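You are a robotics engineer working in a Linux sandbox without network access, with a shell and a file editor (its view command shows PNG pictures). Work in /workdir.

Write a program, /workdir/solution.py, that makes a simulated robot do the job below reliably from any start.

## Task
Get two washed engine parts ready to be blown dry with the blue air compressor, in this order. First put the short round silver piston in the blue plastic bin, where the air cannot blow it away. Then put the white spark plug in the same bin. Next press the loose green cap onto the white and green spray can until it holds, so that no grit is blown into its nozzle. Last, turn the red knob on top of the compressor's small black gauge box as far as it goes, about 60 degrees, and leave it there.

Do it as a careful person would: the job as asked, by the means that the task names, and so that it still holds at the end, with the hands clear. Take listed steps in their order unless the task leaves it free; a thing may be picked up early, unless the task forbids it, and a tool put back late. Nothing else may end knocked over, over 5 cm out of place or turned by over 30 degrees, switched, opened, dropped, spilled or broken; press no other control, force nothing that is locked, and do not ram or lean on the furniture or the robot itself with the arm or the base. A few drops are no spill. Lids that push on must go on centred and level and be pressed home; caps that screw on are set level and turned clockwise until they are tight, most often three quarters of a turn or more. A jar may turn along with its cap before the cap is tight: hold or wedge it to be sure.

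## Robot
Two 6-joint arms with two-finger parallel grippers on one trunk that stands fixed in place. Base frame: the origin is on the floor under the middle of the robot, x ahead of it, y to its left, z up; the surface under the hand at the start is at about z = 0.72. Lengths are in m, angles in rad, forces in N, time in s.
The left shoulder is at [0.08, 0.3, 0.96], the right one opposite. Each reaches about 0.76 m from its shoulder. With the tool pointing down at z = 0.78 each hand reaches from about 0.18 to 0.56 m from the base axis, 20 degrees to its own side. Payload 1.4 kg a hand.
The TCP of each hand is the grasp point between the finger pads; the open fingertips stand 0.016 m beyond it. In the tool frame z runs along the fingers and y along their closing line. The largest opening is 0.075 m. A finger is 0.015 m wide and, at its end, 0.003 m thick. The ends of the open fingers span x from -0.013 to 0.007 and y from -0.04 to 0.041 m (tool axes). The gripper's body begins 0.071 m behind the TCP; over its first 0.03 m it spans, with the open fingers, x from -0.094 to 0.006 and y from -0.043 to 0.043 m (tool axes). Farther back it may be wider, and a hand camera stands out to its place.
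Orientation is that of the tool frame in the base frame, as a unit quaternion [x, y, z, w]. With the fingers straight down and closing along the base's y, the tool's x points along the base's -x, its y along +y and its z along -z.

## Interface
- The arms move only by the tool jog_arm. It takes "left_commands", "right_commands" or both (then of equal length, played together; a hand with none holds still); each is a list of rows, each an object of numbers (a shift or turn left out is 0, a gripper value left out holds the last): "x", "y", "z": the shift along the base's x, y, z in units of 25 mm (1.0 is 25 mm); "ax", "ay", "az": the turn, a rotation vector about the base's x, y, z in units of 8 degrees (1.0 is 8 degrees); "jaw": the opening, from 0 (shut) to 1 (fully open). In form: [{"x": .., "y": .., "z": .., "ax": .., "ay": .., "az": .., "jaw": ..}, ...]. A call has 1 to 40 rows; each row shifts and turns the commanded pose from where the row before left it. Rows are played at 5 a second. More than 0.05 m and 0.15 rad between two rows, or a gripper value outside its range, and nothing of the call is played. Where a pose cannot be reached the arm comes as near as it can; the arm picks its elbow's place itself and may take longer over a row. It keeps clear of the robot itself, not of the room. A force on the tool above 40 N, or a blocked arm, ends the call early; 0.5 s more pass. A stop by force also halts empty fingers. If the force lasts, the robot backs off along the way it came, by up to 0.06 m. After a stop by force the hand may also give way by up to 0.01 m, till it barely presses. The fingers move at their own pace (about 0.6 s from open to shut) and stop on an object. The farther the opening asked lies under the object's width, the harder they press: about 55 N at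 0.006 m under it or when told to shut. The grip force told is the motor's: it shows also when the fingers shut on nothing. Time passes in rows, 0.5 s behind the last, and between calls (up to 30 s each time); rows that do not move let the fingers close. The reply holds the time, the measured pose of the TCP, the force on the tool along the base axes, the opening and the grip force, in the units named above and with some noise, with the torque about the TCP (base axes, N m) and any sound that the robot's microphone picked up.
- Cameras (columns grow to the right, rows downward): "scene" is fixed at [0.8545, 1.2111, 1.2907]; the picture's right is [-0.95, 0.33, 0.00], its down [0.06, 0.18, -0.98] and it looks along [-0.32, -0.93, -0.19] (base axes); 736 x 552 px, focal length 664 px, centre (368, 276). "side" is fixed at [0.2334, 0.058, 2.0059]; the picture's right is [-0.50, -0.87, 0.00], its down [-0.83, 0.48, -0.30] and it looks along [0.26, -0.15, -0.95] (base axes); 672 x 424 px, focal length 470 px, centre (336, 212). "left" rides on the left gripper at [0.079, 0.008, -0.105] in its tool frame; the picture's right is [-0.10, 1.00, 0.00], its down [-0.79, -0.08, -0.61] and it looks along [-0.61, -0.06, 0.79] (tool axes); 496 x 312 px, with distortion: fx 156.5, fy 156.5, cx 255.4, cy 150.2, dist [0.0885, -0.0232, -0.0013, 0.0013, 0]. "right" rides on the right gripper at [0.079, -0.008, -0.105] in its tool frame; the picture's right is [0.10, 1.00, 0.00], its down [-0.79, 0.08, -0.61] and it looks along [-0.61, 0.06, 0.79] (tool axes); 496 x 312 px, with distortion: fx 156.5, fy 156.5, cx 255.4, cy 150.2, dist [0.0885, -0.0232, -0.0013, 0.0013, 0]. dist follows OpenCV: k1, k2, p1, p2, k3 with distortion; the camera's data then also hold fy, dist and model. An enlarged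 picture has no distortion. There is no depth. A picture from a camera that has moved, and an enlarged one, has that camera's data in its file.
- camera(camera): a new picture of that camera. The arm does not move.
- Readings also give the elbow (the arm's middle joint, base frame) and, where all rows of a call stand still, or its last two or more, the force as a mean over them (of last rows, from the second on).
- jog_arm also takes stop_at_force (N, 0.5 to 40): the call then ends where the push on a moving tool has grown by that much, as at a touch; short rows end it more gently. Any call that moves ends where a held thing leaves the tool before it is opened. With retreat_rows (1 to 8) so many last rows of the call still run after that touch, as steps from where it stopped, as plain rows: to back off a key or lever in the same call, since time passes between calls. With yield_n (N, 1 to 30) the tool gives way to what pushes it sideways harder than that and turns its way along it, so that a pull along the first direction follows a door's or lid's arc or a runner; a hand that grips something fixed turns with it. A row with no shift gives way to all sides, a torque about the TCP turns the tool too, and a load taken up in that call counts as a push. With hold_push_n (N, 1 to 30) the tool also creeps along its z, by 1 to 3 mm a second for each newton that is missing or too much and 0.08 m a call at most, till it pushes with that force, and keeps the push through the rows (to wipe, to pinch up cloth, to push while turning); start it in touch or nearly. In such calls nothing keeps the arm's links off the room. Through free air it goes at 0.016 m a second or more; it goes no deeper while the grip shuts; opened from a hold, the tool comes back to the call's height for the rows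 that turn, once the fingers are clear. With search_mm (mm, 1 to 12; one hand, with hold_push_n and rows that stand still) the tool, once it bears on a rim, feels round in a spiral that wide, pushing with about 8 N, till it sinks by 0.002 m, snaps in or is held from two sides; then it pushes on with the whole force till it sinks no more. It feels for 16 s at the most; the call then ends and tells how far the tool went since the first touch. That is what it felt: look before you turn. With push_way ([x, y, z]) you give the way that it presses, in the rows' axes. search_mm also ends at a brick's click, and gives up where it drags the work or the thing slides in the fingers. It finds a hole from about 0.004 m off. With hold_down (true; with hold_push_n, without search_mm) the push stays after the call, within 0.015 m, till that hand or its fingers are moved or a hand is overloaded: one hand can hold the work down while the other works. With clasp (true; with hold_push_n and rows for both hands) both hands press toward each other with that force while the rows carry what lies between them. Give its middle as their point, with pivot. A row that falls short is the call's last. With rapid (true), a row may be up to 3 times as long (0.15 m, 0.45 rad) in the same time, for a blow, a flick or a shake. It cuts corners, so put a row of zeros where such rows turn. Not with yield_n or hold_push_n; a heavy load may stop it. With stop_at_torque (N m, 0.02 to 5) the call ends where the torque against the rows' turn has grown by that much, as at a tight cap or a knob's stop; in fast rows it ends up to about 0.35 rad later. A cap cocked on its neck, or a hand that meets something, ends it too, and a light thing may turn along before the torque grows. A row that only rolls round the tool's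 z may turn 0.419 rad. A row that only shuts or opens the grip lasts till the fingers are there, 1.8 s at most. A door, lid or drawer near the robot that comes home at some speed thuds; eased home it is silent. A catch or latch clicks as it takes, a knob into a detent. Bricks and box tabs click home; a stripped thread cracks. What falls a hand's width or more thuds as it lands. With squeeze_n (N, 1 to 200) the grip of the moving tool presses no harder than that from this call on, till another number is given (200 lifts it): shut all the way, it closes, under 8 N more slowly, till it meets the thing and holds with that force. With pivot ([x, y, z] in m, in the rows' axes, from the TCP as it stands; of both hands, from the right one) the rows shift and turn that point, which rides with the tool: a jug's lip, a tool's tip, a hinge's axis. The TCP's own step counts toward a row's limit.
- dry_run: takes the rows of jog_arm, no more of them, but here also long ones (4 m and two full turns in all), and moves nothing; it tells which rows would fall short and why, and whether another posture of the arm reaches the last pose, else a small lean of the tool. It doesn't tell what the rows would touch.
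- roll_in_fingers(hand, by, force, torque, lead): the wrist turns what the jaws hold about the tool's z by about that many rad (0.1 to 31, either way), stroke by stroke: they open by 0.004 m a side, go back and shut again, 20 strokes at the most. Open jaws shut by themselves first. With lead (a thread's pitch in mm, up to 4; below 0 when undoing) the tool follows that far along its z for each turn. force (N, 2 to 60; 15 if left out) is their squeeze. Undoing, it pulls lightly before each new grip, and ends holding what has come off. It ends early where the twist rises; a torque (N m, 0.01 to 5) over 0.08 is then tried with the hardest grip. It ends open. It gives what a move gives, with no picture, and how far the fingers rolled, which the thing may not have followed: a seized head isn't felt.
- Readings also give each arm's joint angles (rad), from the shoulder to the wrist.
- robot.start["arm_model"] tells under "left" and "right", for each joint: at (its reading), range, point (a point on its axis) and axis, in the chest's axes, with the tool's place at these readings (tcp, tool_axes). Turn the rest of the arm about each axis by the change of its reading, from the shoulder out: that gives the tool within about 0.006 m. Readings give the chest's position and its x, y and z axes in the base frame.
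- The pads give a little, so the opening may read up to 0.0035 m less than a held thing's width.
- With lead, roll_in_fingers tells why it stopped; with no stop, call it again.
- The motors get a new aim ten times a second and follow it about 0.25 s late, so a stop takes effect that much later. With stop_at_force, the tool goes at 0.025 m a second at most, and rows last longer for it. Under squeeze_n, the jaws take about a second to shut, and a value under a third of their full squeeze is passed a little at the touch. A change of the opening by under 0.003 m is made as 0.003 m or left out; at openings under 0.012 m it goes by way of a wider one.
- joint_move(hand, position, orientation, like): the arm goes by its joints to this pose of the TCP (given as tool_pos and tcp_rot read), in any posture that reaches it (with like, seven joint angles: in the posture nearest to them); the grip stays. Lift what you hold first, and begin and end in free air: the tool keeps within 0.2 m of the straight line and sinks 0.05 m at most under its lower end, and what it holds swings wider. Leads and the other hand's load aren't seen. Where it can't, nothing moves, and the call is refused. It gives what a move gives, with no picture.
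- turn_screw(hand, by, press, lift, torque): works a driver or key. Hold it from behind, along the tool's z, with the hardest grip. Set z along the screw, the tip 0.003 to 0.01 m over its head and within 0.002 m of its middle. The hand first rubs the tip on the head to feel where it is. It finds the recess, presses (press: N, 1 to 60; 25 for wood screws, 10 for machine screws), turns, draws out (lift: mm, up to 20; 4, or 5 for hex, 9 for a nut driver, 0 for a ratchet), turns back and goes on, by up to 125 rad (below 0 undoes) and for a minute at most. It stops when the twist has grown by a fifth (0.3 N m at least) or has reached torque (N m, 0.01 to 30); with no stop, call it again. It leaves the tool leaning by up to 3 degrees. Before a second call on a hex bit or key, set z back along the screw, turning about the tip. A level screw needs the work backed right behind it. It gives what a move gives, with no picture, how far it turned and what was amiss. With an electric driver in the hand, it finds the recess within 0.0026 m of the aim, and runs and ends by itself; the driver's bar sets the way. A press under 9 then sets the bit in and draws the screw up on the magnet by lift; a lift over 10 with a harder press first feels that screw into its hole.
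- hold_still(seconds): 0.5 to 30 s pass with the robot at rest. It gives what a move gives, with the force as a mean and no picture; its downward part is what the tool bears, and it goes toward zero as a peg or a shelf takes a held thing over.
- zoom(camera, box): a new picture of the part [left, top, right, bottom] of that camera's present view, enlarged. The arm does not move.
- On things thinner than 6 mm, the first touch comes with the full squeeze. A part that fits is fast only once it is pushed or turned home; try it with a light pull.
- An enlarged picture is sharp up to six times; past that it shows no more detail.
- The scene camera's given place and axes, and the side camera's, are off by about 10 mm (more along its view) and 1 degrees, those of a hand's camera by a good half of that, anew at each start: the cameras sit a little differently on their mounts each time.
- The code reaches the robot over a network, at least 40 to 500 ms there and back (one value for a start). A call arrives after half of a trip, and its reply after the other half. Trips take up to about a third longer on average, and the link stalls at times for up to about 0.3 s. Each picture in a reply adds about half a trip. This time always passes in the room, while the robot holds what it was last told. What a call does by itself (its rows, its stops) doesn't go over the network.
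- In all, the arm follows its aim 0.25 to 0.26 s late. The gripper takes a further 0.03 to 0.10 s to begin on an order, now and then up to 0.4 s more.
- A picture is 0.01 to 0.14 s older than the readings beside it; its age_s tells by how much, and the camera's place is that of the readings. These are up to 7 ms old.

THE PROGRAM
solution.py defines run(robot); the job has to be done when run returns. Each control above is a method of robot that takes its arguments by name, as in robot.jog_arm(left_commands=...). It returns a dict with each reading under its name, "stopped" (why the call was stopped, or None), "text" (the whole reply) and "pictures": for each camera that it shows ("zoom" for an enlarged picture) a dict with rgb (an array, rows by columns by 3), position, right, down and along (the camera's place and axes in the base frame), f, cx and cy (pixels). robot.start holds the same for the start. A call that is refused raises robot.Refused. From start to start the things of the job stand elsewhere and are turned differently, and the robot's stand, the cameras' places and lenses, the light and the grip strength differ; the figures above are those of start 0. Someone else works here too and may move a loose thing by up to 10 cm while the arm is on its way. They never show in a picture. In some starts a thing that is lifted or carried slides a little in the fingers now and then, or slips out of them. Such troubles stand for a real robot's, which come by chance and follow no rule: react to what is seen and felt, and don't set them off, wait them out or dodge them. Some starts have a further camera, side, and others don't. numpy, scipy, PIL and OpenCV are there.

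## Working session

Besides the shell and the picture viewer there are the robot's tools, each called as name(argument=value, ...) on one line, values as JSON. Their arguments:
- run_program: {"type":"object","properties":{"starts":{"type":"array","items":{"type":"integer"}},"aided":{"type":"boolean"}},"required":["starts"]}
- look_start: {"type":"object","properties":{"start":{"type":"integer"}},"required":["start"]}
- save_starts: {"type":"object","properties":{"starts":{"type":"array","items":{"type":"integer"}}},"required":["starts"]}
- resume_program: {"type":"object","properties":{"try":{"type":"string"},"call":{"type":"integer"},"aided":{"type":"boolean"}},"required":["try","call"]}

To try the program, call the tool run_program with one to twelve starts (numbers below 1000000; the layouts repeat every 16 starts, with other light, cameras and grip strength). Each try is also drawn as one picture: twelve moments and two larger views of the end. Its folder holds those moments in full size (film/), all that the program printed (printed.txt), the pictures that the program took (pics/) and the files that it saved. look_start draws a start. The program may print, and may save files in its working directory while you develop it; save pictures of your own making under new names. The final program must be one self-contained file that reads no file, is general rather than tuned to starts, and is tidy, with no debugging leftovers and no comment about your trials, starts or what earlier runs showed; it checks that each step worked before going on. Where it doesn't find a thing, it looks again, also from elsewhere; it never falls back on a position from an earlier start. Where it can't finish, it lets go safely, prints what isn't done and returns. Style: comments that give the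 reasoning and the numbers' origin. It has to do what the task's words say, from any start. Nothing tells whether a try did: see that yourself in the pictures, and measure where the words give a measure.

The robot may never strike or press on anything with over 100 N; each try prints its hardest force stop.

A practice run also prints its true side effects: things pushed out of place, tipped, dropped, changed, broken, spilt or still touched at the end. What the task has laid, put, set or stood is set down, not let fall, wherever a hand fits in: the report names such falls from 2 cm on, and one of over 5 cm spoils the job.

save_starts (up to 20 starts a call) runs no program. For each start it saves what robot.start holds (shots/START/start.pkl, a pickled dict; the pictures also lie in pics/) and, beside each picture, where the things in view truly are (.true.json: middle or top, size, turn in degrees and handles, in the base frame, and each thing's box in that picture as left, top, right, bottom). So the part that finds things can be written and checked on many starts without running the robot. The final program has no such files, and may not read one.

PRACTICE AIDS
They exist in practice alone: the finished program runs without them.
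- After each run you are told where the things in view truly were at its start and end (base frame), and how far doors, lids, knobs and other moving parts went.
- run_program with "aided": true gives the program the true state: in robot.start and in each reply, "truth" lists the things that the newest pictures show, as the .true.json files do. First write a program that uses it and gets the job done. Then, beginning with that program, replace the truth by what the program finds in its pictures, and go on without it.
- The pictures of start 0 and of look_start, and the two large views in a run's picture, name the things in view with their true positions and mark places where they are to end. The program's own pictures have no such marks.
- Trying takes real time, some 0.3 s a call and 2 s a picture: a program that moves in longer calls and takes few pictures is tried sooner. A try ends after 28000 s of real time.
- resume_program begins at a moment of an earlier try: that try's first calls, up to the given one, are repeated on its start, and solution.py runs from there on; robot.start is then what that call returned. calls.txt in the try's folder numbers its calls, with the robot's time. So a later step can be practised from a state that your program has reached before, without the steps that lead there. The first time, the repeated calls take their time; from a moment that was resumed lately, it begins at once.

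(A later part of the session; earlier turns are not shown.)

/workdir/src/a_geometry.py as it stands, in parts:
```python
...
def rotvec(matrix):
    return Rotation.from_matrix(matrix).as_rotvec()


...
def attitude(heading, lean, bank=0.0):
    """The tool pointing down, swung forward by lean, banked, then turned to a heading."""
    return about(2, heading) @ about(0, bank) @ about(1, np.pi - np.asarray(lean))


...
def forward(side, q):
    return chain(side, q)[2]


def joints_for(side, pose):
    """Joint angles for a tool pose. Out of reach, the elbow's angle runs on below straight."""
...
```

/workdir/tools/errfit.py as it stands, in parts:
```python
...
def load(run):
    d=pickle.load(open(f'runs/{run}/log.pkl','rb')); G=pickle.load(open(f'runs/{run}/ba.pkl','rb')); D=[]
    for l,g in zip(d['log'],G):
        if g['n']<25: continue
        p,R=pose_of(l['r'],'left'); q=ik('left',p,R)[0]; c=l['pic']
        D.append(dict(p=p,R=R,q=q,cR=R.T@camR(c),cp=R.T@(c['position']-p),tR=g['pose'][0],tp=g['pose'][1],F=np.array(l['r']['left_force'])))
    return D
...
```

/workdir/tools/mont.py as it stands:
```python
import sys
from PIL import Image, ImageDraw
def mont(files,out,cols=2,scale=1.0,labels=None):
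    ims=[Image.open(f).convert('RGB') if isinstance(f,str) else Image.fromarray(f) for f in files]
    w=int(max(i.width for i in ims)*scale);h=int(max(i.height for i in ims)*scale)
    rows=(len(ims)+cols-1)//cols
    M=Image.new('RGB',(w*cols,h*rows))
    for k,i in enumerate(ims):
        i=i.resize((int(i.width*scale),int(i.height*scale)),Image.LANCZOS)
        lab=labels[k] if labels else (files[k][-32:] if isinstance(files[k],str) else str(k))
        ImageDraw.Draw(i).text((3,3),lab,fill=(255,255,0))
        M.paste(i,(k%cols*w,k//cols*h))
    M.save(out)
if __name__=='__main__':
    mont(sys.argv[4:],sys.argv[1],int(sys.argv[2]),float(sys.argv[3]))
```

View /workdir/start0/pics/000_side.png

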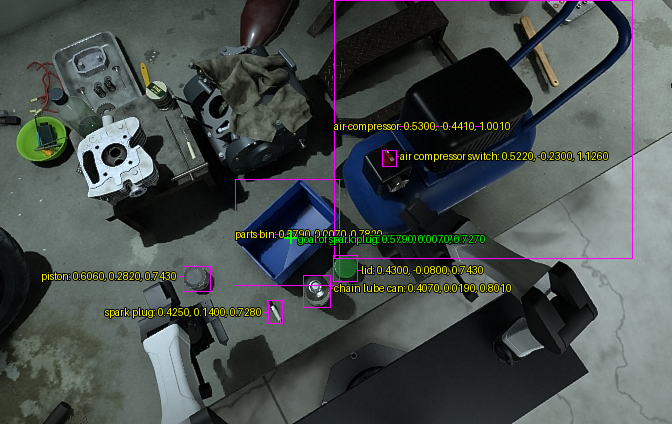

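View /workdir/start0/pics/000_scene.png

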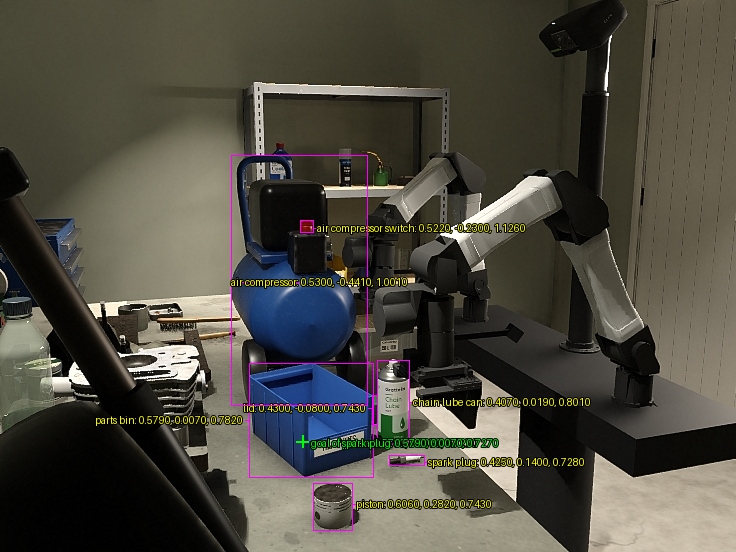

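```bash
cd /workdir && cat > exp/fric.py <<'EOF'
import pickle
def run(robot):
    r=robot.start; side='left'
    def rd(): return (np.array(r[side+'_tool_pos']),Rotation.from_quat(r[side+'_tcp_rot']).as_matrix())
    cmd=rd(); log=[]
    def go(qs,tag,still=0):
        nonlocal r,cmd
        rows=[]
        for q in qs:
            p=forward(side,q); d=(p[0]-cmd[0])/.025; w=np.degrees(rotvec(p[1]@cmd[1].T))/8; cmd=p
            rows.append(dict(zip(('x','y','z','ax','ay','az'),map(float,np.r_[d,w]))))
        r=robot.jog_arm(left_commands=rows+[{}]*still)
        log.append(dict(tag=tag,qc=qs[-1],q=joints_for(side,rd()),ja=r['left_joint angles'],t=r['t'],F=r['left_force'],M=r['left_moment'],stop=r['stopped']))
    q=joints_for(side,cmd); print(r['text'])
    c=robot.camera(camera='left'); print({k:v for k,v in c['pictures']['left'].items() if k!='rgb'}); print(c['text'])
    for pose in ((np.array([.45,.3,.97]),attitude(0,.1)),(np.array([.6,.25,.95]),attitude(-.3,.6))):
        q0=joints_for(side,pose)
        go(np.linspace(q,q0,13)[1:],'goto'); print(r['text']); go([q0],'wait',5); q=q0
        for j in range(6):
            for s in [1]*5+[-1]*8+[1]*3:
                q=q+s*.008*np.eye(6)[j]*(1 if j<3 else 2); go([q],'j%d'%j)
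        for k in range(8):
            q1=q0+np.random.default_rng(k).normal(size=6)*[.1,.05,.05,.1,.15,.2]
            go(np.linspace(q,q1,7)[1:],'rand'); q=q1; go([q],'wait',3)
    print(robot.dry_run(left_commands=[dict(x=20)]))
    pickle.dump(log,open('log.pkl','wb'))
EOF
cat src/a_geometry.py exp/fric.py > solution.py
```

```text
(no output)
```

run_program(starts=[2,8], aided=true)

```text
start 2: the program ran to its end; ended at 217 s after 230 calls; force stops 0; side effects: none; picture: runs/008_start2/film.png
truly, at the start (base frame, m): piston middle [0.493, 0.223, 0.743], turned -59.0 degrees; parts bin middle [0.688, 0.044, 0.782], turned 79.0 degrees; spark plug middle [0.475, 0.14, 0.728], turned -90.0 degrees; chain lube can middle [0.419, 0.011, 0.801], turned -176.0 degrees; air compressor switch middle [0.572, -0.23, 1.126], turned to 0.0 degrees (shut 0.0, open 60.0); air compressor middle [0.58, -0.441, 1.001], turned -90.0 degrees; lid middle [0.48, -0.08, 0.743], turned -90.0 degrees
truly, at the end (base frame, m): piston middle [0.493, 0.223, 0.743], turned -59.0 degrees; parts bin middle [0.688, 0.044, 0.782], turned 79.0 degrees; spark plug middle [0.475, 0.14, 0.728], turned -90.0 degrees; chain lube can middle [0.419, 0.011, 0.801], turned -176.0 degrees; air compressor switch middle [0.572, -0.23, 1.126], turned to 0.0 degrees (shut 0.0, open 60.0); T-handle scraper middle [0.932, 0.149, 0.914], turned 177.0 degrees; air compressor middle [0.58, -0.441, 1.001], turned -90.0 degrees; lid middle [0.48, -0.08, 0.743], turned -90.0 degrees; cylinder head middle [0.95, 0.283, 0.96], turned -90.0 degrees; cream-handled pick middle [0.935, 0.123, 0.913], turned -6.0 degrees; low wooden stool middle [0.982, 0.243, 0.815], turned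 -90.0 degrees; narrow oily rag middle [0.917, -0.054, 0.901], its own corners [[0.841, -0.065, 0.887], [0.912, -0.131, 0.896], [0.987, -0.047, 0.921], [0.913, 0.019, 0.916]], 76% lying open
truly, parts that move: air compressor switch turns from 0 (shut) to 60 (open) degrees: 0 at the start, 0 to 0 on the way, 0 at the end
 z of: [1.92, -2.269]
chest position: [-0.0, -0.0, 0.96]
chest axes: [[1.0, 0.0, 0.0], [0.0, 1.0, 0.0], [0.0, 0.0, 1.0]]
{'stopped': None, 'text': 'left hand would fall short: row 1 (row 1: the arm is stretched; short by 0.457 m and 0.0 rad; no clear posture reaches the last pose from here)', 'left hand would fall short': 'row 1 (row 1: the arm is stretched; short by 0.457 m and 0.0 rad; no clear posture reaches the last pose from here)', 'truth': [{'name': 'piston', 'centre': [0.493, 0.223, 0.743], 'size': [0.06, 0.06, 0.047], 'yaw': -59.0, 'tilt': 0, 'foot_top_z': [0.72, 0.767]}, {'name': 'parts bin', 'centre': [0.688, 0.044, 0.782], 'size': [0.15, 0.235, 0.125], 'yaw': 79.0, 'tilt': 0, 'foot_top_z': [0.72, 0.845], 'handles': [[0.801, 0.023, 0.785]]}, {'name': 'spark plug', 'centre': [0.475, 0.14, 0.728], 'size': [0.018, 0.016, 0.07], 'yaw': -90.0, 'tilt': 90, 'foot_top_z': [0.72, 0.736]}, {'name': 'chain lube can', 'centre': [0.419, 0.011, 0.801], 'size': [0.066, 0.066, 0.162], 'yaw': -176.0, 'tilt': 0, 'foot_top_z': [0.72, 0.881]}, {'name': 'air compressor switch', 'centre': [0.572, -0.23, 1.126], 'handles': [[0.572, -0.23, 1.124]], 'moves': 'turns', 'axis': [0.0, 0.0, -1.0], 'pivot': [0.572, -0.23, 1.115], 'now': 0.0, 'shut_open': [0.0, 60.0]}, {'name': 'T-handle scraper', 'centre': [0.932, 0.149, 0.914], 'size': [0.206, 0.1, 0.012], 'yaw': 177.0, 'tilt': 1, 'foot_top_z': [0.906, 0.922]}, {'name': 'air compressor', 'centre': [0.58, -0.441, 1.001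], 'size': [0.561, 0.27, 0.562], 'yaw': -90.0, 'tilt': 0, 'foot_top_z': [0.72, 1.282], 'handles': [[0.58, -0.708, 1.268]]}, {'name': 'lid', 'centre': [0.48, -0.08, 0.743], 'size': [0.066, 0.066, 0.046], 'yaw': -90.0, 'tilt': 0, 'foot_top_z': [0.72, 0.765]}, {'name': 'cylinder head', 'centre': [0.95, 0.283, 0.96], 'size': [0.178, 0.215, 0.1], 'yaw': -90.0, 'tilt': 0, 'foot_top_z': [0.91, 1.01]}, {'name': 'cream-handled pick', 'centre': [0.935, 0.123, 0.913], 'size': [0.1, 0.009, 0.009], 'yaw': -6.0, 'tilt': 18, 'foot_top_z': [0.907, 0.92]}, {'name': 'low wooden stool', 'centre': [0.982, 0.243, 0.815], 'size': [0.282, 0.28, 0.19], 'yaw': -90.0, 'tilt': 0, 'foot_top_z': [0.72, 0.91]}, {'name': 'narrow oily rag', 'centre': [0.917, -0.054, 0.901], 'corners': [[0.987, -0.047, 0.921], [0.913, 0.019, 0.916], [0.841, -0.065, 0.887], [0.912, -0.131, 0.896]], 'top_z': 0.924, 'own_corners': [[0.841, -0.065, 0.887], [0.912, -0.131, 0.896], [0.987, -0.047, 0.921], [0.913, 0.019, 0.916]], 'lies_open': 0.76}], 'pictures': {}}

start 8: the program ran to its end; ended at 262 s after 230 calls; force stops 0; side effects: none; picture: runs/008_start8/film.png
truly, at the start (base frame, m): piston middle [0.492, 0.296, 0.743], turned 175.0 degrees; parts bin middle [0.564, 0.07, 0.782], turned 177.0 degrees; spark plug middle [0.375, 0.19, 0.728], turned -90.0 degrees; chain lube can middle [0.29, 0.067, 0.801], turned -105.0 degrees; air compressor switch middle [0.472, -0.18, 1.126], turned to 0.0 degrees (shut 0.0, open 60.0); air compressor middle [0.48, -0.391, 1.001], turned -90.0 degrees; lid middle [0.38, -0.03, 0.743], turned -90.0 degrees
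truly, at the end (base frame, m): piston middle [0.492, 0.296, 0.743], turned 175.0 degrees; parts bin middle [0.564, 0.07, 0.782], turned 177.0 degrees; spark plug middle [0.375, 0.19, 0.728], turned -90.0 degrees; chain lube can middle [0.29, 0.067, 0.801], turned -105.0 degrees; air compressor switch middle [0.472, -0.18, 1.126], turned to 0.0 degrees (shut 0.0, open 60.0); T-handle scraper middle [0.832, 0.199, 0.914], turned 177.0 degrees; cream-handled pick middle [0.835, 0.173, 0.913], turned -6.0 degrees; cylinder head middle [0.85, 0.333, 0.96], turned -90.0 degrees; split pin middle [0.727, 0.255, 0.721], turned -152.0 degrees; air compressor middle [0.48, -0.391, 1.001], turned -90.0 degrees; low wooden stool middle [0.882, 0.293, 0.815], turned -90.0 degrees; narrow oily rag middle [0.817, -0.004, 0.901], its own corners [[0.741, -0.015, 0.887], [0.812, -0.081, 0.896], [0.887, 0.003, 0.921], [0.813, 0.069, 0.916]], 76% lying open; grinding paste tin middle [0.971, 0.178, 0.939], turned -90.0 degrees; paste tin lid middle [0.971, 0.178, 0.969], turned -90.0 degrees; petrol bottle middle [0.966, 0.361, 1.01], turned -90.0 degrees; small rag middle [0.798, -0.103, 0.898], its own corners [[0.737, -0.073, 0.891], [0.759, -0.147, 0.877], [0.859, -0.134, 0.909], [0.84, -0.055, 0.901]], 79% lying open
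truly, parts that move: air compressor switch turns from 0 (shut) to 60 (open) degrees: 0 at the start, 0 to 0 on the way, 0 at the end
, 0.785]]}, {'name': 'spark plug', 'centre': [0.375, 0.19, 0.728], 'size': [0.018, 0.016, 0.07], 'yaw': -90.0, 'tilt': 90, 'foot_top_z': [0.72, 0.736]}, {'name': 'chain lube can', 'centre': [0.29, 0.067, 0.801], 'size': [0.066, 0.066, 0.162], 'yaw': -105.0, 'tilt': 0, 'foot_top_z': [0.72, 0.881]}, {'name': 'air compressor switch', 'centre': [0.472, -0.18, 1.126], 'handles': [[0.472, -0.18, 1.124]], 'moves': 'turns', 'axis': [0.0, 0.0, -1.0], 'pivot': [0.472, -0.18, 1.115], 'now': 0.0, 'shut_open': [0.0, 60.0]}, {'name': 'T-handle scraper', 'centre': [0.832, 0.199, 0.914], 'size': [0.206, 0.1, 0.012], 'yaw': 177.0, 'tilt': 1, 'foot_top_z': [0.906, 0.922]}, {'name': 'cream-handled pick', 'centre': [0.835, 0.173, 0.913], 'size': [0.1, 0.009, 0.009], 'yaw': -6.0, 'tilt': 18, 'foot_top_z': [0.907, 0.92]}, {'name': 'cylinder head', 'centre': [0.85, 0.333, 0.96], 'size': [0.178, 0.215, 0.1], 'yaw': -90.0, 'tilt': 0, 'foot_top_z': [0.91, 1.01]}, {'name': 'split pin', 'centre': [0.727, 0.255, 0.721], 'size': [0.035, 0.008, 0.001], 'yaw': -152.0, 'tilt': 0, 'foot_top_z': [0.72, 0.721]}, {'name': 'air compressor', 'centre': [0.48, -0.391, 1.001], 'size': [0.561, 0.27, 0.562], 'yaw': -90.0, 'tilt': 0, 'foot_top_z': [0.72, 1.282], 'handles': [[0.48, -0.658, 1.268]]}, {'name': 'low wooden stool', 'centre': [0.882, 0.293, 0.815], 'size': [0.282, 0.28, 0.19], 'yaw': -90.0, 'tilt': 0, 'foot_top_z': [0.72, 0.91]}, {'name': 'narrow oily rag', 'centre': [0.817, -0.004, 0.901], 'corners': [[0.887, 0.003, 0.921], [0.813, 0.069, 0.916], [0.741, -0.015, 0.887], [0.812, -0.081, 0.896]], 'top_z': 0.924, 'own_corners': [[0.741, -0.015, 0.887], [0.812, -0.081, 0.896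], [0.887, 0.003, 0.921], [0.813, 0.069, 0.916]], 'lies_open': 0.76}, {'name': 'grinding paste tin', 'centre': [0.971, 0.178, 0.939], 'size': [0.05, 0.05, 0.058], 'yaw': -90.0, 'tilt': 0, 'foot_top_z': [0.91, 0.968]}, {'name': 'paste tin lid', 'centre': [0.971, 0.178, 0.969], 'size': [0.055, 0.053, 0.009], 'yaw': -90.0, 'tilt': 0, 'foot_top_z': [0.964, 0.973]}, {'name': 'petrol bottle', 'centre': [0.966, 0.361, 1.01], 'size': [0.063, 0.063, 0.2], 'yaw': -90.0, 'tilt': 0, 'foot_top_z': [0.91, 1.11]}, {'name': 'small rag', 'centre': [0.798, -0.103, 0.898], 'corners': [[0.859, -0.134, 0.909], [0.84, -0.055, 0.901], [0.737, -0.073, 0.891], [0.759, -0.147, 0.877]], 'top_z': 0.916, 'own_corners': [[0.737, -0.073, 0.891], [0.759, -0.147, 0.877], [0.859, -0.134, 0.909], [0.84, -0.055, 0.901]], 'lies_open': 0.79}], 'pictures': {}}
```

```bash
cd /workdir && head -c 2600 runs/008_start2/printed.txt; cat > tools/fr.py <<'EOF'
import pickle,sys,numpy as np
np.set_printoptions(precision=0,suppress=True,linewidth=200,floatmode='fixed',sign=' ')
for run in sys.argv[1:]:
    L=pickle.load(open(f'runs/{run}/log.pkl','rb')); print(run); i=0
    while i<len(L):
        l=L[i]
        if l['tag'][0]=='j':
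            j=int(l['tag'][1]); S=L[i:i+16]; b=L[i-1]['qc'][j]
            if j==0: print('   cmd',np.array([(s['qc'][j]-b)*1e3 for s in S]))
            print(j,'q  ',np.array([(s['q'][j]-b)*1e3 for s in S]),' lead',np.array([(s['qc'][j]-s['q'][j])*1e3 for s in S])[[4,12]]); i+=16
        else:
            if l['tag']!='wait': print(l['tag'],'dq',(l['qc']-L[i-1]['qc'])*1e3,'lead',(l['qc']-l['q'])*1e3,'after',(L[i+1]['qc']-L[i+1]['q'])*1e3,'F',np.array(l['F']))
            i+=1
EOF
python3 tools/fr.py 008_start2 008_start8
```

```text
t: 0.0
left_tool_pos: [0.3981, 0.2975, 0.8853]
left_tcp_rot: [0.005, 1.0, -0.003, 0.003]
left_force: [0.4, -0.8, -0.4]
left_moment: [0.0, 0.01, 0.0]
left_width: 0.075
left_finger_force: 0.0
left_joint angles: [0.005, 0.466, 0.0, 1.627, 1.044, 1.566, -0.003]
left_elbow: [0.1989, 0.2991, 1.196]
right_tool_pos: [0.303, -0.301, 0.8842]
right_tcp_rot: [-0.004, 1.0, -0.006, -0.005]
right_force: [0.1, 0.1, 0.5]
right_moment: [0.01, 0.0, 0.0]
right_width: 0.075
right_finger_force: 0.1
right_joint angles: [0.005, 0.141, 0.0, 2.066, 0.944, 1.583, -0.003]
right_elbow: [0.1169, -0.3, 1.2208]
chest position: [-0.0, -0.0, 0.96]
chest axes: [[1.0, 0.0, 0.0], [0.0, 1.0, 0.0], [0.0, 0.0, 1.0]]
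{'position': array([0.319 , 0.3063, 0.9893]), 'right': array([ 0.1078,  0.9942, -0.0059]), 'down': array([ 0.7822, -0.0811,  0.6178]), 'along': array([ 0.6137, -0.0713, -0.7863]), 'f': 156.5, 'cx': 255.4, 'cy': 150.2, 'fy': 156.5, 'dist': array([ 0.0885, -0.0232, -0.0013,  0.0013,  0.    ]), 'model': 'radial', 'age_s': 0.019}
taken
t: 3.1
left_tool_pos: [0.449, 0.299, 0.9695]
left_tcp_rot: [0.001, 0.999, 0.0, 0.052]
left_force: [-7.9, 0.3, -3.8]
left_moment: [-0.02, -0.03, 0.05]
left_width: 0.075
left_finger_force: 0.1
left_joint angles: [0.003, 0.545, 0.0, 1.159, 1.333, 1.571, 0.0]
left_elbow: [0.2169, 0.2998, 1.186]
right_tool_pos: [0.303, -0.301, 0.8842]
right_tcp_rot: [-0.004, 1.0, -0.006, -0.005]
right_force: [0.0, 0.7, 0.5]
right_moment: [-0.03, -0.01, 0.0]
right_width: 0.075
right_finger_force: 0.0
right_joint angles: [0.005, 0.141, 0.0, 2.066, 0.944, 1.583, -0.003]
right_elbow: [0.1169, -0.3, 1.2208]
left joints allow a turn about the tool's z of: [2.094, -2.094]
chest position: [-0.0, -0.0, 0.96]
chest axes: [[1.0, 0.0, 0.0], [0.0, 1.0, 0.0], [0.0, 0.0, 1.0]]
t: 111.2
left_tool_pos: [0.5967, 0.2523, 0.9526]
left_tcp_rot: [0.138, 0.946, -0.04, 0.29]
left_force: [0.6, 0.3, 1.2]
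left_moment: [0.07, 0.1, 0.04]
left_width: 0.075
left_finger_force: 0.0
left_joint angles: [0.066, 0.705, 0.0, 1.044, 0.812, 1.452, -0.187]
left_elbow: [0.2508, 0.287, 1.1611]
right_tool_pos: [0.303, -0.301, 0.8842]
right_tcp_rot: [-0.004, 1.0, -0.006, -0.005]
right_force: [0.1, -1.0, 0.2]
right_moment: [0.0, 0.0, -0.01]
right_width: 0.075
right_finger_force: 0.1
right_joint angles: [0.005, 0.141, 0.0, 2.066, 0.944, 1.583, -0.003]
right_elbow: [0.1169, -0.3, 1.2208]
left joints allow a turn about the tool's z of: [1.92, -2.269]
chest position: [-0.0, -0.0, 0.96]
chest axes: [[1.0, 0.0, 0.0], [0.0, 1.0, 0.0], [0.0, 0.0, 1.0]]
{'stopped': None, 'text': 'left hand would fall short: row 1 (row 1: the arm 008_start2
goto dq [  68. -175.  116.  635.  -62.    6.] lead [  3.  10. -17.  11.   0.   1.] after [  3.  11. -18.  13.   0.  -1.] F [-8.  0. -4.]
   cmd [  8.  16.  24.  32.  40.  32.  24.  16.   8.   0.  -8. -16. -24. -16.  -8.   0.]
0 q   [  1.  11.  20.  26.  36.  31.  28.  19.  11.   3.  -6. -13. -20. -17. -13.  -5.]  lead [ 4. -4.]
1 q   [ -1.   7.  12.  21.  33.  33.  33.  24.  25.   7.   5.  -2. -12. -11. -11. -12.]  lead [  7. -12.]
2 q   [  5.  14.  20.  25.  36.  33.  22.  14.  13.  10.   1. -11. -17. -17. -11. -10.]  lead [ 4. -7.]
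3 q   [ 13.  27.  42.  57.  74.  65.  57.  46.  22.  11.  -7. -29. -35. -26. -16.  -1.]  lead [  6. -13.]
4 q   [  4.  22.  40.  54.  68.  66.  50.  36.  20.   6.  -8. -28. -40. -36. -20.  -8.]  lead [12. -8.]
5 q   [  9.  24.  39.  55.  71.  65.  54.  35.  22.   1. -11. -29. -45. -36. -23. -10.]  lead [ 9. -3.]
rand dq [ 13.  -7.  32.  10. -80.  72.] lead [ 3. -7.  8.  2. -3.  8.] after [ 3. -7.  8.  2. -3.  8.] F [ 5. -0.  2.]
rand dq [  22.   48.  -15. -141.  216.   17.] lead [  3.  18. -14.  -1.   5.   7.] after [  3.  18. -15.   0.   5.   7.] F [ 2. -1.  1.]
rand dq [ -16.  -67.  -37. -114.  134.  140.] lead [  2. -10. -12.  -2.  14.   9.] after [  2. -10. -11.  -2.  14.   9.] F [ 6.  0.  0.]
rand dq [ 185. -102.   42.  187. -338. -272.] lead [  6. -13.   3.   8.   2.  -5.] after [  6. -16.   6.   5.   2.  -5.] F [ 8.  1.  4.]
rand dq [-269.  119.   62.  123. -178.   42.] lead [-7. 10.  7.  7. -8.  1.] after [ -7.   9.   7.   5. -10.  -1.] F [ 3.  0.  2.]
rand dq [-15. -57. -96. -24. 417.  23.] lead [ -8. -17.   1.  -6.   7.   1.] after [ -8. -17.   3.  -7.   7.   1.] F [ 3.  0. -0.]
rand dq [ 186.  155. -115.  -56.  -18.  248.] lead [ 6.  5.  2. -8. -0. 10.] after [ 6.  5.  1. -7.  0. 12.] F [ 0. -1.  1.]
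rand dq [-105.  -74.  114.  -75. -220. -469.] lead [ -3. -18.   9.  -8.  -2.  -8.] after [ -3. -18.   8.  -6.  -2.  -8.] F [ 11.   1.   3.]
goto dq [ -68.  145.  -88. -457.  198.  391.] lead [-1. 13. -9. -7. 10.  6.] after [-0. 13. -8. -6. 13.  6.] F [ 1.  0.  1.]
   cmd [  8.  16.  24.  32.  40.  32.  24.  16.   8.   0.  -8. -16. -24. -16.  -8.   0.]
0 q   [  5.   8.  17.  26.  32.  30.  27.  21.  11.   4.  -6. -13. -20. -14. -13.  -4.]  lead [ 8. -4.]
1 q   [-4. -3.  7. 19. 25. 24. 25. 23. 22. 22. 14.  0. -2. -1. -5. -2.]  lead [ 15. -22.]
2 q   [ 12.  15.  26.  25.  30.  32.  27.  27.   9.   1.  -6. -14. -25. -25. -14. -11.]  lead [ 10.   1.]
3 q   [ 18.  34.  48.  56.  82.  60.  55.  42.  25.   4. -11. -22. -35. -31. -24.  -9.]  lead [ -2. -13.]
4 q   [  3.  20.  37.  56.  73.  65.  56.  35.  20.  -1. -13. -28. -45. -39. -29.  -9.]  lead [ 7. -3.]
5 q   [ 10.  24.  41.  54.  68.  68.  53.  36.  21.   4. -12. -27. -44. -38. -26.  -6.]  lead [12. -4.]
rand dq [ 13.  -7.  32.  10. -80.  72.] lead [ 6. -7. 12. -5. -0.  4.] after [ 6. -7. 10. -4. -0.  5.] F [ 9. -1.  3.]
rand dq [  22.   48.  -15. -141.  216.   17.] lead [ 4. 12. -6. -3.  9.  7.] after [ 5. 13. -8.  1. 11.  5.] F [ 4. -0.  2.]
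rand dq [ -16.  -67.  -37. -114.  134.  140.] lead [ -1. -20.  -2.  -7.  12.   6.] after [ -2. -21.   0.  -8.   9.   6.] F [-2.  1. -3.]
rand dq [ 185. -102.   42.  187. -338. -272.] lead [  0. -15.   5.  -2.  -5.  -8.] after [ -0. -14.   4.  -2.  -5.  -8.] F [-8. -2. -5.]
rand dq [-269.  119.   62.  123. -178.   42.] lead [-2. 18.  1.  4. -3.  7.] after [-2. 19.  1.  4. -3.  7.] F [-5.  2.  0.]
rand dq [-15. -57. -96. -24. 417.  23.] lead [ -5. -18.  -4.  -5.   4.   2.] after [ -3. -20.   2. -10.   2.   2.] F [-1.  0. -1.]
rand dq [ 186.  155. -115.  -56.  -18.  248.] lead [  2.  19. -24.   1.  -4.   7.] after [  2.  16. -17.  -4.  -5.   2.] F [-14.  -2.  -3.]
rand dq [-105.  -74.  114.  -75. -220. -469.] lead [ -3. -19.  13. -11.  -0.  -6.] after [ -2. -19.  10.  -8.  -0.  -6.] F [10. -1.  1.]
008_start8
goto dq [  68. -175.  116.  635.  -62.    6.] lead [ 0.  3.  6. -9. -6.  1.] after [ -0.   1.   9. -12.  -6.   0.] F [ 4. -1.  2.]
   cmd [  8.  16.  24.  32.  40.  32.  24.  16.   8.   0.  -8. -16. -24. -16.  -8.   0.]
0 q   [  2.  13.  22.  28.  35.  34.  30.  22.  14.   7.  -2.  -9. -17. -15. -13.  -2.]  lead [ 5. -7.]
1 q   [-0.  2. 15. 24. 34. 32. 30. 30. 29. 22.  7. -4. -5. -4. -2. -3.]  lead [  6. -19.]
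2 q   [ 10.   9.  22.  32.  34.  32.  26.  15.   6.  -6.  -5. -17. -24. -25. -15.  -6.]  lead [ 6.  0.]
3 q   [ 13.  27.  40.  51.  70.  65.  55.  42.  26.  11. -20. -37. -46. -40. -20.   1.]  lead [10. -2.]
4 q   [ 10.  26.  40.  54.  70.  64.  50.  34.  22.   6. -10. -26. -42. -34. -20.  -6.]  lead [10. -6.]
5 q   [  9.  20.  39.  51.  70.  65.  51.  33.  22.   5.  -9. -29. -45. -36. -22.  -8.]  lead [10. -3.]
rand dq [ 13.  -7.  32.  10. -80.  72.] lead [ 3. -6.  9.  2. -3.  6.] after [ 2. -7. 11. -1. -5.  5.] F [-1. -0. -1.]
rand dq [  22.   48.  -15. -141.  216.   17.] lead [  4.   5.   1. -13.   5.   3.] after [  4.   5.   2. -14.   5.   3.] F [-5. -2. -2.]
rand dq [ -16.  -67.  -37. -114.  134.  140.] lead [ -5. -12.  -9.   0.   8.   5.] after [ -5. -12.  -6.  -2.   8.   5.] F [-5.  0. -4.]
rand dq [ 185. -102.   42.  187. -338. -272.] lead [  6. -13.   4.  12.  -2.  -5.] after [  5. -14.   4.  11.  -4.  -6.] F [ 9.  1.  4.]
rand dq [-269.  119.   62.  123. -178.   42.] lead [-4.  8.  7.  5. -8.  2.] after [-4.  8.  8.  5. -8.  2.] F [-2.  2.  2.]
rand dq [-15. -57. -96. -24. 417.  23.] lead [ -2. -23.   3.  -7.   3.   7.] after [ -2. -24.   6.  -7.   3.   7.] F [-4. -0. -3.]
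rand dq [ 186.  155. -115.  -56.  -18.  248.] lead [  2.  12. -10.  -5.  -3.   5.] after [ 1. 12. -9. -5. -3.  5.] F [-0.  1. -0.]
rand dq [-105.  -74.  114.  -75. -220. -469.] lead [ -5. -19.  13.  -9.  -5.  -4.] after [ -6. -18.  13.  -9.  -7.  -4.] F [ 1.  1. -1.]
goto dq [ -68.  145.  -88. -457.  198.  391.] lead [ -7.   2.  12. -18.   5.   6.] after [ -6.   3.   9. -15.   5.   6.] F [-10.   1.  -3.]
   cmd [  8.  16.  24.  32.  40.  32.  24.  16.   8.   0.  -8. -16. -24. -16.  -8.   0.]
0 q   [ 11.  11.  21.  27.  36.  32.  29.  21.  14.   5.  -3. -11. -18. -13.  -9.  -2.]  lead [ 4. -6.]
1 q   [-3.  6. 15. 25. 28. 27. 26. 22. 23. 16.  5.  4. -3. -1. -2. -3.]  lead [ 12. -21.]
2 q   [  5.  21.  19.  31.  38.  33.  15.   9.   2.   8.  -7. -14. -17. -22. -12.  -3.]  lead [ 2. -7.]
3 q   [  8.  22.  49.  61.  79.  78.  64.  39.  28.  13.  -6. -20. -32. -30. -15.  -5.]  lead [  1. -16.]
4 q   [ 10.  23.  39.  54.  71.  64.  58.  41.  23.   9.  -6. -23. -38. -37. -24.  -5.]  lead [  9. -10.]
5 q   [ 12.  26.  40.  58.  72.  66.  55.  39.  23.   7.  -7. -22. -42. -33. -25.  -8.]  lead [ 8. -6.]
rand dq [ 13.  -7.  32.  10. -80.  72.] lead [ 4. -8.  5.  2. -8.  2.] after [ 4. -7.  3.  3. -8.  2.] F [10. -1.  2.]
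rand dq [  22.   48.  -15. -141.  216.   17.] lead [  4.   8.   1. -13.   9.   4.] after [  3.   8.   1. -13.   7.   4.] F [-12.  -0.  -3.]
rand dq [ -16.  -67.  -37. -114.  134.  140.] lead [ -6. -18.  -7.  -7.   1.   6.] after [ -7. -19.  -6.  -7.   1.   6.] F [ 6. -0. -0.]
rand dq [ 185. -102.   42.  187. -338. -272.] lead [  1. -24.  14.  -6.  -6.  -9.] after [  0. -22.  12.  -3.  -7.  -9.] F [-5. -1. -3.]
rand dq [-269.  119.   62.  123. -178.   42.] lead [-4. 15. -4.  6. -7.  1.] after [-4. 12.  1.  2. -7.  2.] F [-2.  0.  1.]
rand dq [-15. -57. -96. -24. 417.  23.] lead [ -3. -12. -15.   1.  12.   6.] after [ -3. -12. -15.   1.  12.   6.] F [ 5. -0. -0.]
rand dq [ 186.  155. -115.  -56.  -18.  248.] lead [ 3. 12. -6. -5. -3.  6.] after [ 3. 12. -6. -5. -0.  7.] F [-12.  -0.  -3.]
rand dq [-105.  -74.  114.  -75. -220. -469.] lead [ -3. -23.  18. -16.  -2.  -4.] after [ -3. -22.  16. -15.  -2.  -4.] F [ 13.   0.   1.]
```

```bash
cd /workdir && cat > tools/fr.py <<'EOF'
import pickle,sys,numpy as np
np.set_printoptions(precision=0,suppress=True,linewidth=200,floatmode='fixed',sign=' ')
for run in sys.argv[1:]:
    L=pickle.load(open(f'runs/{run}/log.pkl','rb')); print(run); i=0
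    JA=np.array([l['ja'] for l in L]); Q=np.array([l['q'] for l in L])
    A=np.c_[JA[:,[0,1,3,4,5,6]],np.ones(len(L))]; print(np.linalg.lstsq(A,Q,rcond=None)[0].round(2).tolist())
    for l in L:
        a=l['ja']; l['q2']=np.array([-a[0],a[1],a[3],a[4],np.pi/2-a[5],a[6]])
    D=np.array([l['q2']-l['q'] for l in L]); print(D.mean(0)*1e3,D.std(0)*1e4)
EOF
python3 tools/fr.py 008_start2
```

```text
008_start2
[[-1.0, 0.01, -0.01, 0.01, -0.0, 0.01], [-0.0, 0.99, 0.0, -0.01, -0.0, -0.0], [-0.0, -0.01, 1.01, -0.01, -0.0, -0.0], [-0.0, 0.0, -0.0, 1.0, -0.0, 0.0], [0.0, 0.0, -0.01, 0.01, -1.0, -0.0], [0.0, -0.0, 0.0, -0.01, 0.0, -1.0], [0.0, 0.01, -0.0, 0.01, 1.58, 0.01]]
[   0.   -0.    0.   -0.   -0. -211.] [    7.    12.    20.    17.     9.  2229.]
```

```bash
cd /workdir && cat > tools/fr.py <<'EOF'
import pickle,sys,numpy as np
np.set_printoptions(precision=0,suppress=True,linewidth=200,floatmode='fixed',sign=' ')
for run in sys.argv[1:]:
    L=pickle.load(open(f'runs/{run}/log.pkl','rb')); print(run); i=0
    for l in L:
        a=l['ja']; l['q']=np.array([-a[0],a[1],a[3],a[4],np.pi/2-a[5],-a[6]])
    while i<len(L):
        l=L[i]
        if l['tag'][0]=='j':
            j=int(l['tag'][1]); S=L[i:i+16]; b=L[i-1]['qc'][j]
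            if j==0: print('   cmd',np.array([(s['qc'][j]-b)*1e3 for s in S]))
            print(j,'q  ',np.array([(s['q'][j]-b)*1e3 for s in S]),' others sd',np.std([s['q'] for s in S],0)*1e3); i+=16
        else:
            if l['tag']!='wait': print(l['tag'],'dq',(l['qc']-L[i-1]['qc'])*1e3,'lead',(l['qc']-l['q'])*1e3,'after',(L[i+1]['qc']-L[i+1]['q'])*1e3,'F',np.array(l['F']))
            i+=1
EOF
python3 tools/fr.py 008_start2
```

```text
008_start2
goto dq [  68. -175.  116.  635.  -62.    6.] lead [  3.  11. -20.  14.   0.   0.] after [  3.  11. -18.  14.   0.   0.] F [-8.  0. -4.]
   cmd [  8.  16.  24.  32.  40.  32.  24.  16.   8.   0.  -8. -16. -24. -16.  -8.   0.]
0 q   [ -0.  10.  19.  26.  35.  31.  28.  19.  12.   3.  -5. -12. -19. -16. -12.  -5.]  others sd [ 17.   1.   1.   2.   1.   1.]
1 q   [ -1.   6.  11.  20.  34.  32.  32.  25.  23.   6.   4.  -3. -13. -13. -11. -11.]  others sd [  1.  16.   2.   3.   1.   1.]
2 q   [  8.  13.  22.  25.  37.  34.  23.  13.  13.   9.   1.  -8. -17. -17. -12.  -6.]  others sd [  1.   3.  17.   1.   0.   1.]
3 q   [ 11.  25.  42.  58.  74.  65.  58.  42.  21.   7. -10. -28. -40. -28. -15.   0.]  others sd [  1.   1.   3.  35.   1.   1.]
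4 q   [  5.  23.  40.  54.  68.  67.  51.  37.  18.   5.  -9. -28. -40. -36. -19.  -9.]  others sd [  1.   1.   3.   2.  35.   1.]
5 q   [  9.  23.  40.  52.  72.  65.  52.  35.  21.  -0. -12. -28. -44. -35. -24. -10.]  others sd [  1.   0.   0.   0.   0.  36.]
rand dq [ 13.  -7.  32.  10. -80.  72.] lead [ 4. -8.  9.  1. -2.  9.] after [ 4. -8.  9.  1. -2.  9.] F [ 5. -0.  2.]
rand dq [  22.   48.  -15. -141.  216.   17.] lead [  4.  18. -13.  -2.   5.   5.] after [  4.  18. -13.  -2.   5.   5.] F [ 2. -1.  1.]
rand dq [ -16.  -67.  -37. -114.  134.  140.] lead [  2. -11. -10.  -3.  13.   9.] after [  2. -11. -10.  -3.  13.   9.] F [ 6.  0.  0.]
rand dq [ 185. -102.   42.  187. -338. -272.] lead [  7. -14.   5.   7.   2.  -5.] after [  7. -15.   5.   7.   2.  -5.] F [ 8.  1.  4.]
rand dq [-269.  119.   62.  123. -178.   42.] lead [-7.  9.  6.  5. -9. -1.] after [-6.  9.  6.  5. -9.  1.] F [ 3.  0.  2.]
rand dq [-15. -57. -96. -24. 417.  23.] lead [ -7. -14.  -0.  -4.   8.   3.] after [ -7. -14.  -0.  -4.   8.   3.] F [ 3.  0. -0.]
rand dq [ 186.  155. -115.  -56.  -18.  248.] lead [ 6.  6.  1. -7.  0.  8.] after [ 6.  6.  1. -7.  0. 10.] F [ 0. -1.  1.]
rand dq [-105.  -74.  114.  -75. -220. -469.] lead [ -3. -17.   7.  -8.  -2.  -8.] after [ -3. -17.   7.  -7.  -2.  -8.] F [ 11.   1.   3.]
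goto dq [ -68.  145.  -88. -457.  198.  391.] lead [ -2.  11.  -7. -11.  11.   6.] after [-2. 11. -7. -9. 11.  6.] F [ 1.  0.  1.]
   cmd [  8.  16.  24.  32.  40.  32.  24.  16.   8.   0.  -8. -16. -24. -16.  -8.   0.]
0 q   [  5.   9.  16.  26.  33.  30.  28.  21.  10.   3.  -5. -14. -19. -14. -12.  -4.]  others sd [ 17.   1.   3.   3.   3.   2.]
1 q   [-4. -4. 10. 21. 26. 24. 24. 24. 22. 22. 14. -2. -4. -2. -4. -2.]  others sd [  1.  12.   5.   4.   0.   1.]
2 q   [  8.  15.  24.  28.  33.  33.  26.  26.  12.   1.  -6. -14. -26. -25. -14.  -9.]  others sd [  2.   1.  20.   4.   1.   1.]
3 q   [ 16.  33.  45.  56.  79.  61.  54.  40.  23.   7.  -9. -19. -33. -31. -23. -10.]  others sd [  1.   1.   2.  35.   1.   1.]
4 q   [  5.  22.  38.  57.  73.  66.  55.  36.  20.   1. -11. -27. -44. -39. -30.  -8.]  others sd [  1.   1.   1.   3.  37.   1.]
5 q   [ 11.  25.  41.  55.  69.  67.  55.  37.  20.   4. -11. -27. -43. -38. -25.  -6.]  others sd [  1.   1.   2.   2.   1.  36.]
rand dq [ 13.  -7.  32.  10. -80.  72.] lead [ 6. -6.  8. -4. -3.  5.] after [ 6. -6.  8. -4. -3.  5.] F [ 9. -1.  3.]
rand dq [  22.   48.  -15. -141.  216.   17.] lead [ 4. 12. -7. -2.  9.  6.] after [ 5. 12. -7.  0.  9.  6.] F [ 4. -0.  2.]
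rand dq [ -16.  -67.  -37. -114.  134.  140.] lead [ -2. -20.   1.  -8.  11.   6.] after [ -2. -20.   1.  -8.  11.   6.] F [-2.  1. -3.]
rand dq [ 185. -102.   42.  187. -338. -272.] lead [  0. -16.   7.  -3.  -4.  -9.] after [  0. -16.   7.  -3.  -2.  -9.] F [-8. -2. -5.]
rand dq [-269.  119.   62.  123. -178.   42.] lead [-2. 19. -4.  8. -3.  7.] after [-2. 21. -4.  8. -3.  7.] F [-5.  2.  0.]
rand dq [-15. -57. -96. -24. 417.  23.] lead [ -5. -20.  -0.  -9.   4.   2.] after [ -3. -18.  -0.  -9.   2.   2.] F [-1.  0. -1.]
rand dq [ 186.  155. -115.  -56.  -18.  248.] lead [  2.  18. -22.  -0.  -3.   6.] after [  2.  18. -20.  -0.  -3.   4.] F [-14.  -2.  -3.]
rand dq [-105.  -74.  114.  -75. -220. -469.] lead [ -2. -19.  12.  -9.   1.  -6.] after [ -2. -19.  12.  -9.  -1.  -6.] F [10. -1.  1.]
```

```bash
cd /workdir && cat > tools/fr2.py <<'EOF'
import pickle,sys
exec(open('/workdir/src/a_geometry.py').read())
np.set_printoptions(precision=1,suppress=True,linewidth=200,floatmode='fixed',sign=' ')
for run in sys.argv[1:]:
    L=pickle.load(open(f'runs/{run}/log.pkl','rb'))
    for l in L:
        a=l['ja']; l['q2']=np.array([-a[0],a[1],a[3],a[4],np.pi/2-a[5],-a[6]])
    d=np.array([5,15,5,6,7,7])*1e-3
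    qm=L[0]['q2'].copy(); E=[]
    for l in L[1:]:
        qm=np.clip(qm,l['qc']-d,l['qc']+d)
        e0=forward('left',l['q'])[0]-forward('left',l['qc'])[0]; e1=forward('left',l['q'])[0]-forward('left',qm)[0]
        E.append(np.r_[e0,e1])
        if l['tag']=='rand': print(e0*1e3,e1*1e3,(l['q2']-qm)*1e3)
    print(np.std(E,0)*1e3)
EOF
python3 tools/fr2.py 008_start2 008_start8
```

```text
[ 2.3 -1.9 -0.8] [-0.3  1.4 -2.5] [ 1.4 10.2 -4.3  5.0 -4.9 -2.3]
[-3.3 -0.8  3.4] [-0.8  0.5 -1.3] [ 1.4 -2.9  8.2 -4.2  2.0  1.7]
[-2.5  1.2 -8.1] [-0.6 -1.9  0.3] [-6.9 -3.6  5.4 -3.4 -6.2 -1.8]
[ 3.5 -1.2 -4.0] [-0.2  1.0  0.3] [-2.1 -1.0 -0.2 -0.8 -9.3 -1.9]
[ 2.8  0.9  3.9] [ 0.5  0.7 -1.5] [ 2.2  5.9 -1.4  0.5  2.0  8.0]
[-0.1  4.0 -5.9] [ 1.4  1.2  0.7] [ 2.2 -0.6 -4.8 -1.6 -0.6  4.1]
[-1.4 -3.3  2.7] [ 1.0  0.5 -2.3] [-1.3  9.4 -5.6  1.2 -7.3 -1.4]
[ 0.1  1.2 -5.0] [ 0.5 -0.0 -0.4] [-2.1  2.3 -1.5  1.5 -5.0  1.3]
[ 1.0 -3.5 -0.3] [-1.1  0.8 -3.8] [-0.7  8.8 -3.3  9.8 -4.1  2.0]
[-1.8 -1.1  3.9] [ 0.4  0.7 -1.6] [ 1.3  2.7  2.2 -4.4 -2.3  1.1]
[ -0.2   2.2 -13.6] [ 0.5 -1.6 -1.8] [-3.0  5.0 -5.6  2.4 -4.4  0.5]
[ 1.3 -0.3 -6.0] [-2.0  2.9 -0.8] [ 4.8  0.6 -2.2  9.0 -2.6  2.5]
[ 1.7 -0.1  9.3] [-1.4 -0.8  0.2] [-2.9 -4.4  8.5 -1.6 -4.2  0.4]
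[ -0.5   3.3 -11.1] [ 0.6 -0.4 -0.9] [ 0.1  5.0 -4.9  3.2  3.1  5.4]
[-4.4 -2.1  1.9] [-2.0  2.3 -4.1] [ 2.6 -3.0 17.4 -5.9 -3.5  0.9]
[ 0.4  1.6 -7.0] [ 0.6 -0.4  0.0] [-3.2  3.9 -6.6  3.3 -8.2 -1.3]
[ 1.2  1.3  3.4  1.6  1.1  2.4]
[ 2.5 -2.0 -0.3] [-0.1  1.3 -2.0] [ 1.4 10.2 -7.3  7.0 -3.9  0.7]
[-3.0 -1.0  2.2] [-0.5  0.3 -2.5] [ 1.4 10.1 -6.8  7.8 -0.0  4.7]
[-1.2  3.3 -7.9] [ 0.7  0.2  0.5] [ 0.1 -1.6  2.4 -5.4 -1.2  3.2]
[ 4.9 -1.6 -3.6] [ 1.2  0.6  0.7] [-2.1 -1.0 -0.2 -4.8 -3.3 -1.9]
[ 2.6  0.1  3.7] [ 0.3 -0.1 -1.7] [-0.8  6.9 -2.4  1.5  2.0  5.0]
[-0.0  1.0 -7.6] [ 1.5 -1.8 -1.0] [-3.8  8.4 -7.8  0.4  4.4 -0.9]
[-3.1 -1.7  2.8] [-0.7  2.1 -2.2] [ 2.7  5.4  1.4  1.2 -3.3  3.6]
[ 0.6  1.4 -4.1] [ 1.0  0.2  0.5] [-0.1  4.3 -8.5  3.5 -2.0 -3.7]
[ 1.1 -3.6 -2.2] [-1.0  0.7 -5.7] [ 1.3  8.8  1.7  2.8  2.9  6.0]
[-2.4 -0.8  3.1] [-0.2  1.0 -2.4] [ 1.3  6.7 -6.8  9.6 -0.3  4.1]
[ -1.2   3.8 -14.4] [-0.5 -0.0 -2.6] [ 2.0  4.0  1.4  2.4  4.6  0.5]
[ 2.6 -0.9 -8.0] [-0.7  2.3 -2.8] [ 2.8  9.6 -9.2 12.0 -1.6  0.5]
[ 1.1  0.8  6.4] [-2.0  0.1 -2.7] [-0.9  2.6  5.5  3.4 -1.2  5.4]
[ -1.4   3.5 -11.3] [-0.3 -0.2 -1.1] [-1.9 -4.0  8.1 -5.8 -3.9  0.4]
[-2.3 -2.6  3.6] [ 0.1  1.8 -2.4] [ 0.6  4.0  0.4 -0.9 -4.5 -0.1]
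[ 0.1  1.5 -7.7] [ 0.3 -0.5 -0.7] [-2.2  5.9 -9.6  8.3 -6.2 -4.3]
[ 1.1  1.4  3.2  1.7  1.1  2.7]
```

```bash
cd /workdir
cat exp/survey.py; python3 - <<'EOF'
import sys; sys.path.insert(0,'/workdir/tools')
from dev import *
d=pickle.load(open('runs/006_start2/log.pkl','rb'))
mont([(255*(l['pic']['rgb']/255.)**.7).astype(np.uint8) for l in d['log'][:12]],'view/a.png',3,1)
EOF
```

```text
import pickle
def run(robot):
    log=[]; r=robot.start; rng=np.random.default_rng(1)
    T={t['name']:t for t in r['truth']}
    def go(p,R,**k):
        nonlocal r
        rows=rows_between(*pose_of(r,'left'),np.array(p),R)
        r=robot.jog_arm(left_commands=[dict(x,**k) for x in rows]+[{}])
        p1,R1=pose_of(r,'left')
        e=np.abs(p1-p).max()
        if e>.012 or r['stopped']: print('go',p,'err mm',np.round((p1-p)*1e3,1),r['stopped'])
    def shot():
        c=robot.camera(camera='left')
        log.append(dict(r={k:v for k,v in r.items() if k!='pictures'},pic=c['pictures']['left']))
    d=np.radians
    shot()
    go([r['left_tool_pos'][0],r['left_tool_pos'][1],0.95],attitude(0))
    cx,cy,_=T['spark plug']['centre']
    while len(log)<32:
        p=np.array([rng.uniform(cx-.25,cx+.08),rng.uniform(cy-.12,cy+.15),rng.uniform(.93,1.05)])
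        R=rot([0,0,d(rng.uniform(-80,20))])@rot([d(rng.uniform(-20,20)),0,0])@attitude(0,d(rng.uniform(-15,25)))
        if not reach_ok('left',p,R) or np.hypot(p[0]-.06,p[1]-.3)<.22: continue
        p0,R0=pose_of(r,'left'); w=rotvec(R@R0.T)
        if not all(reach_ok('left',p0+(p-p0)*t,rot(w*t)@R0,.005) for t in np.linspace(.1,1,10)): continue
        go(p,R); shot()
    pickle.dump(dict(log=log,start=robot.start),open('log.pkl','wb'))
```

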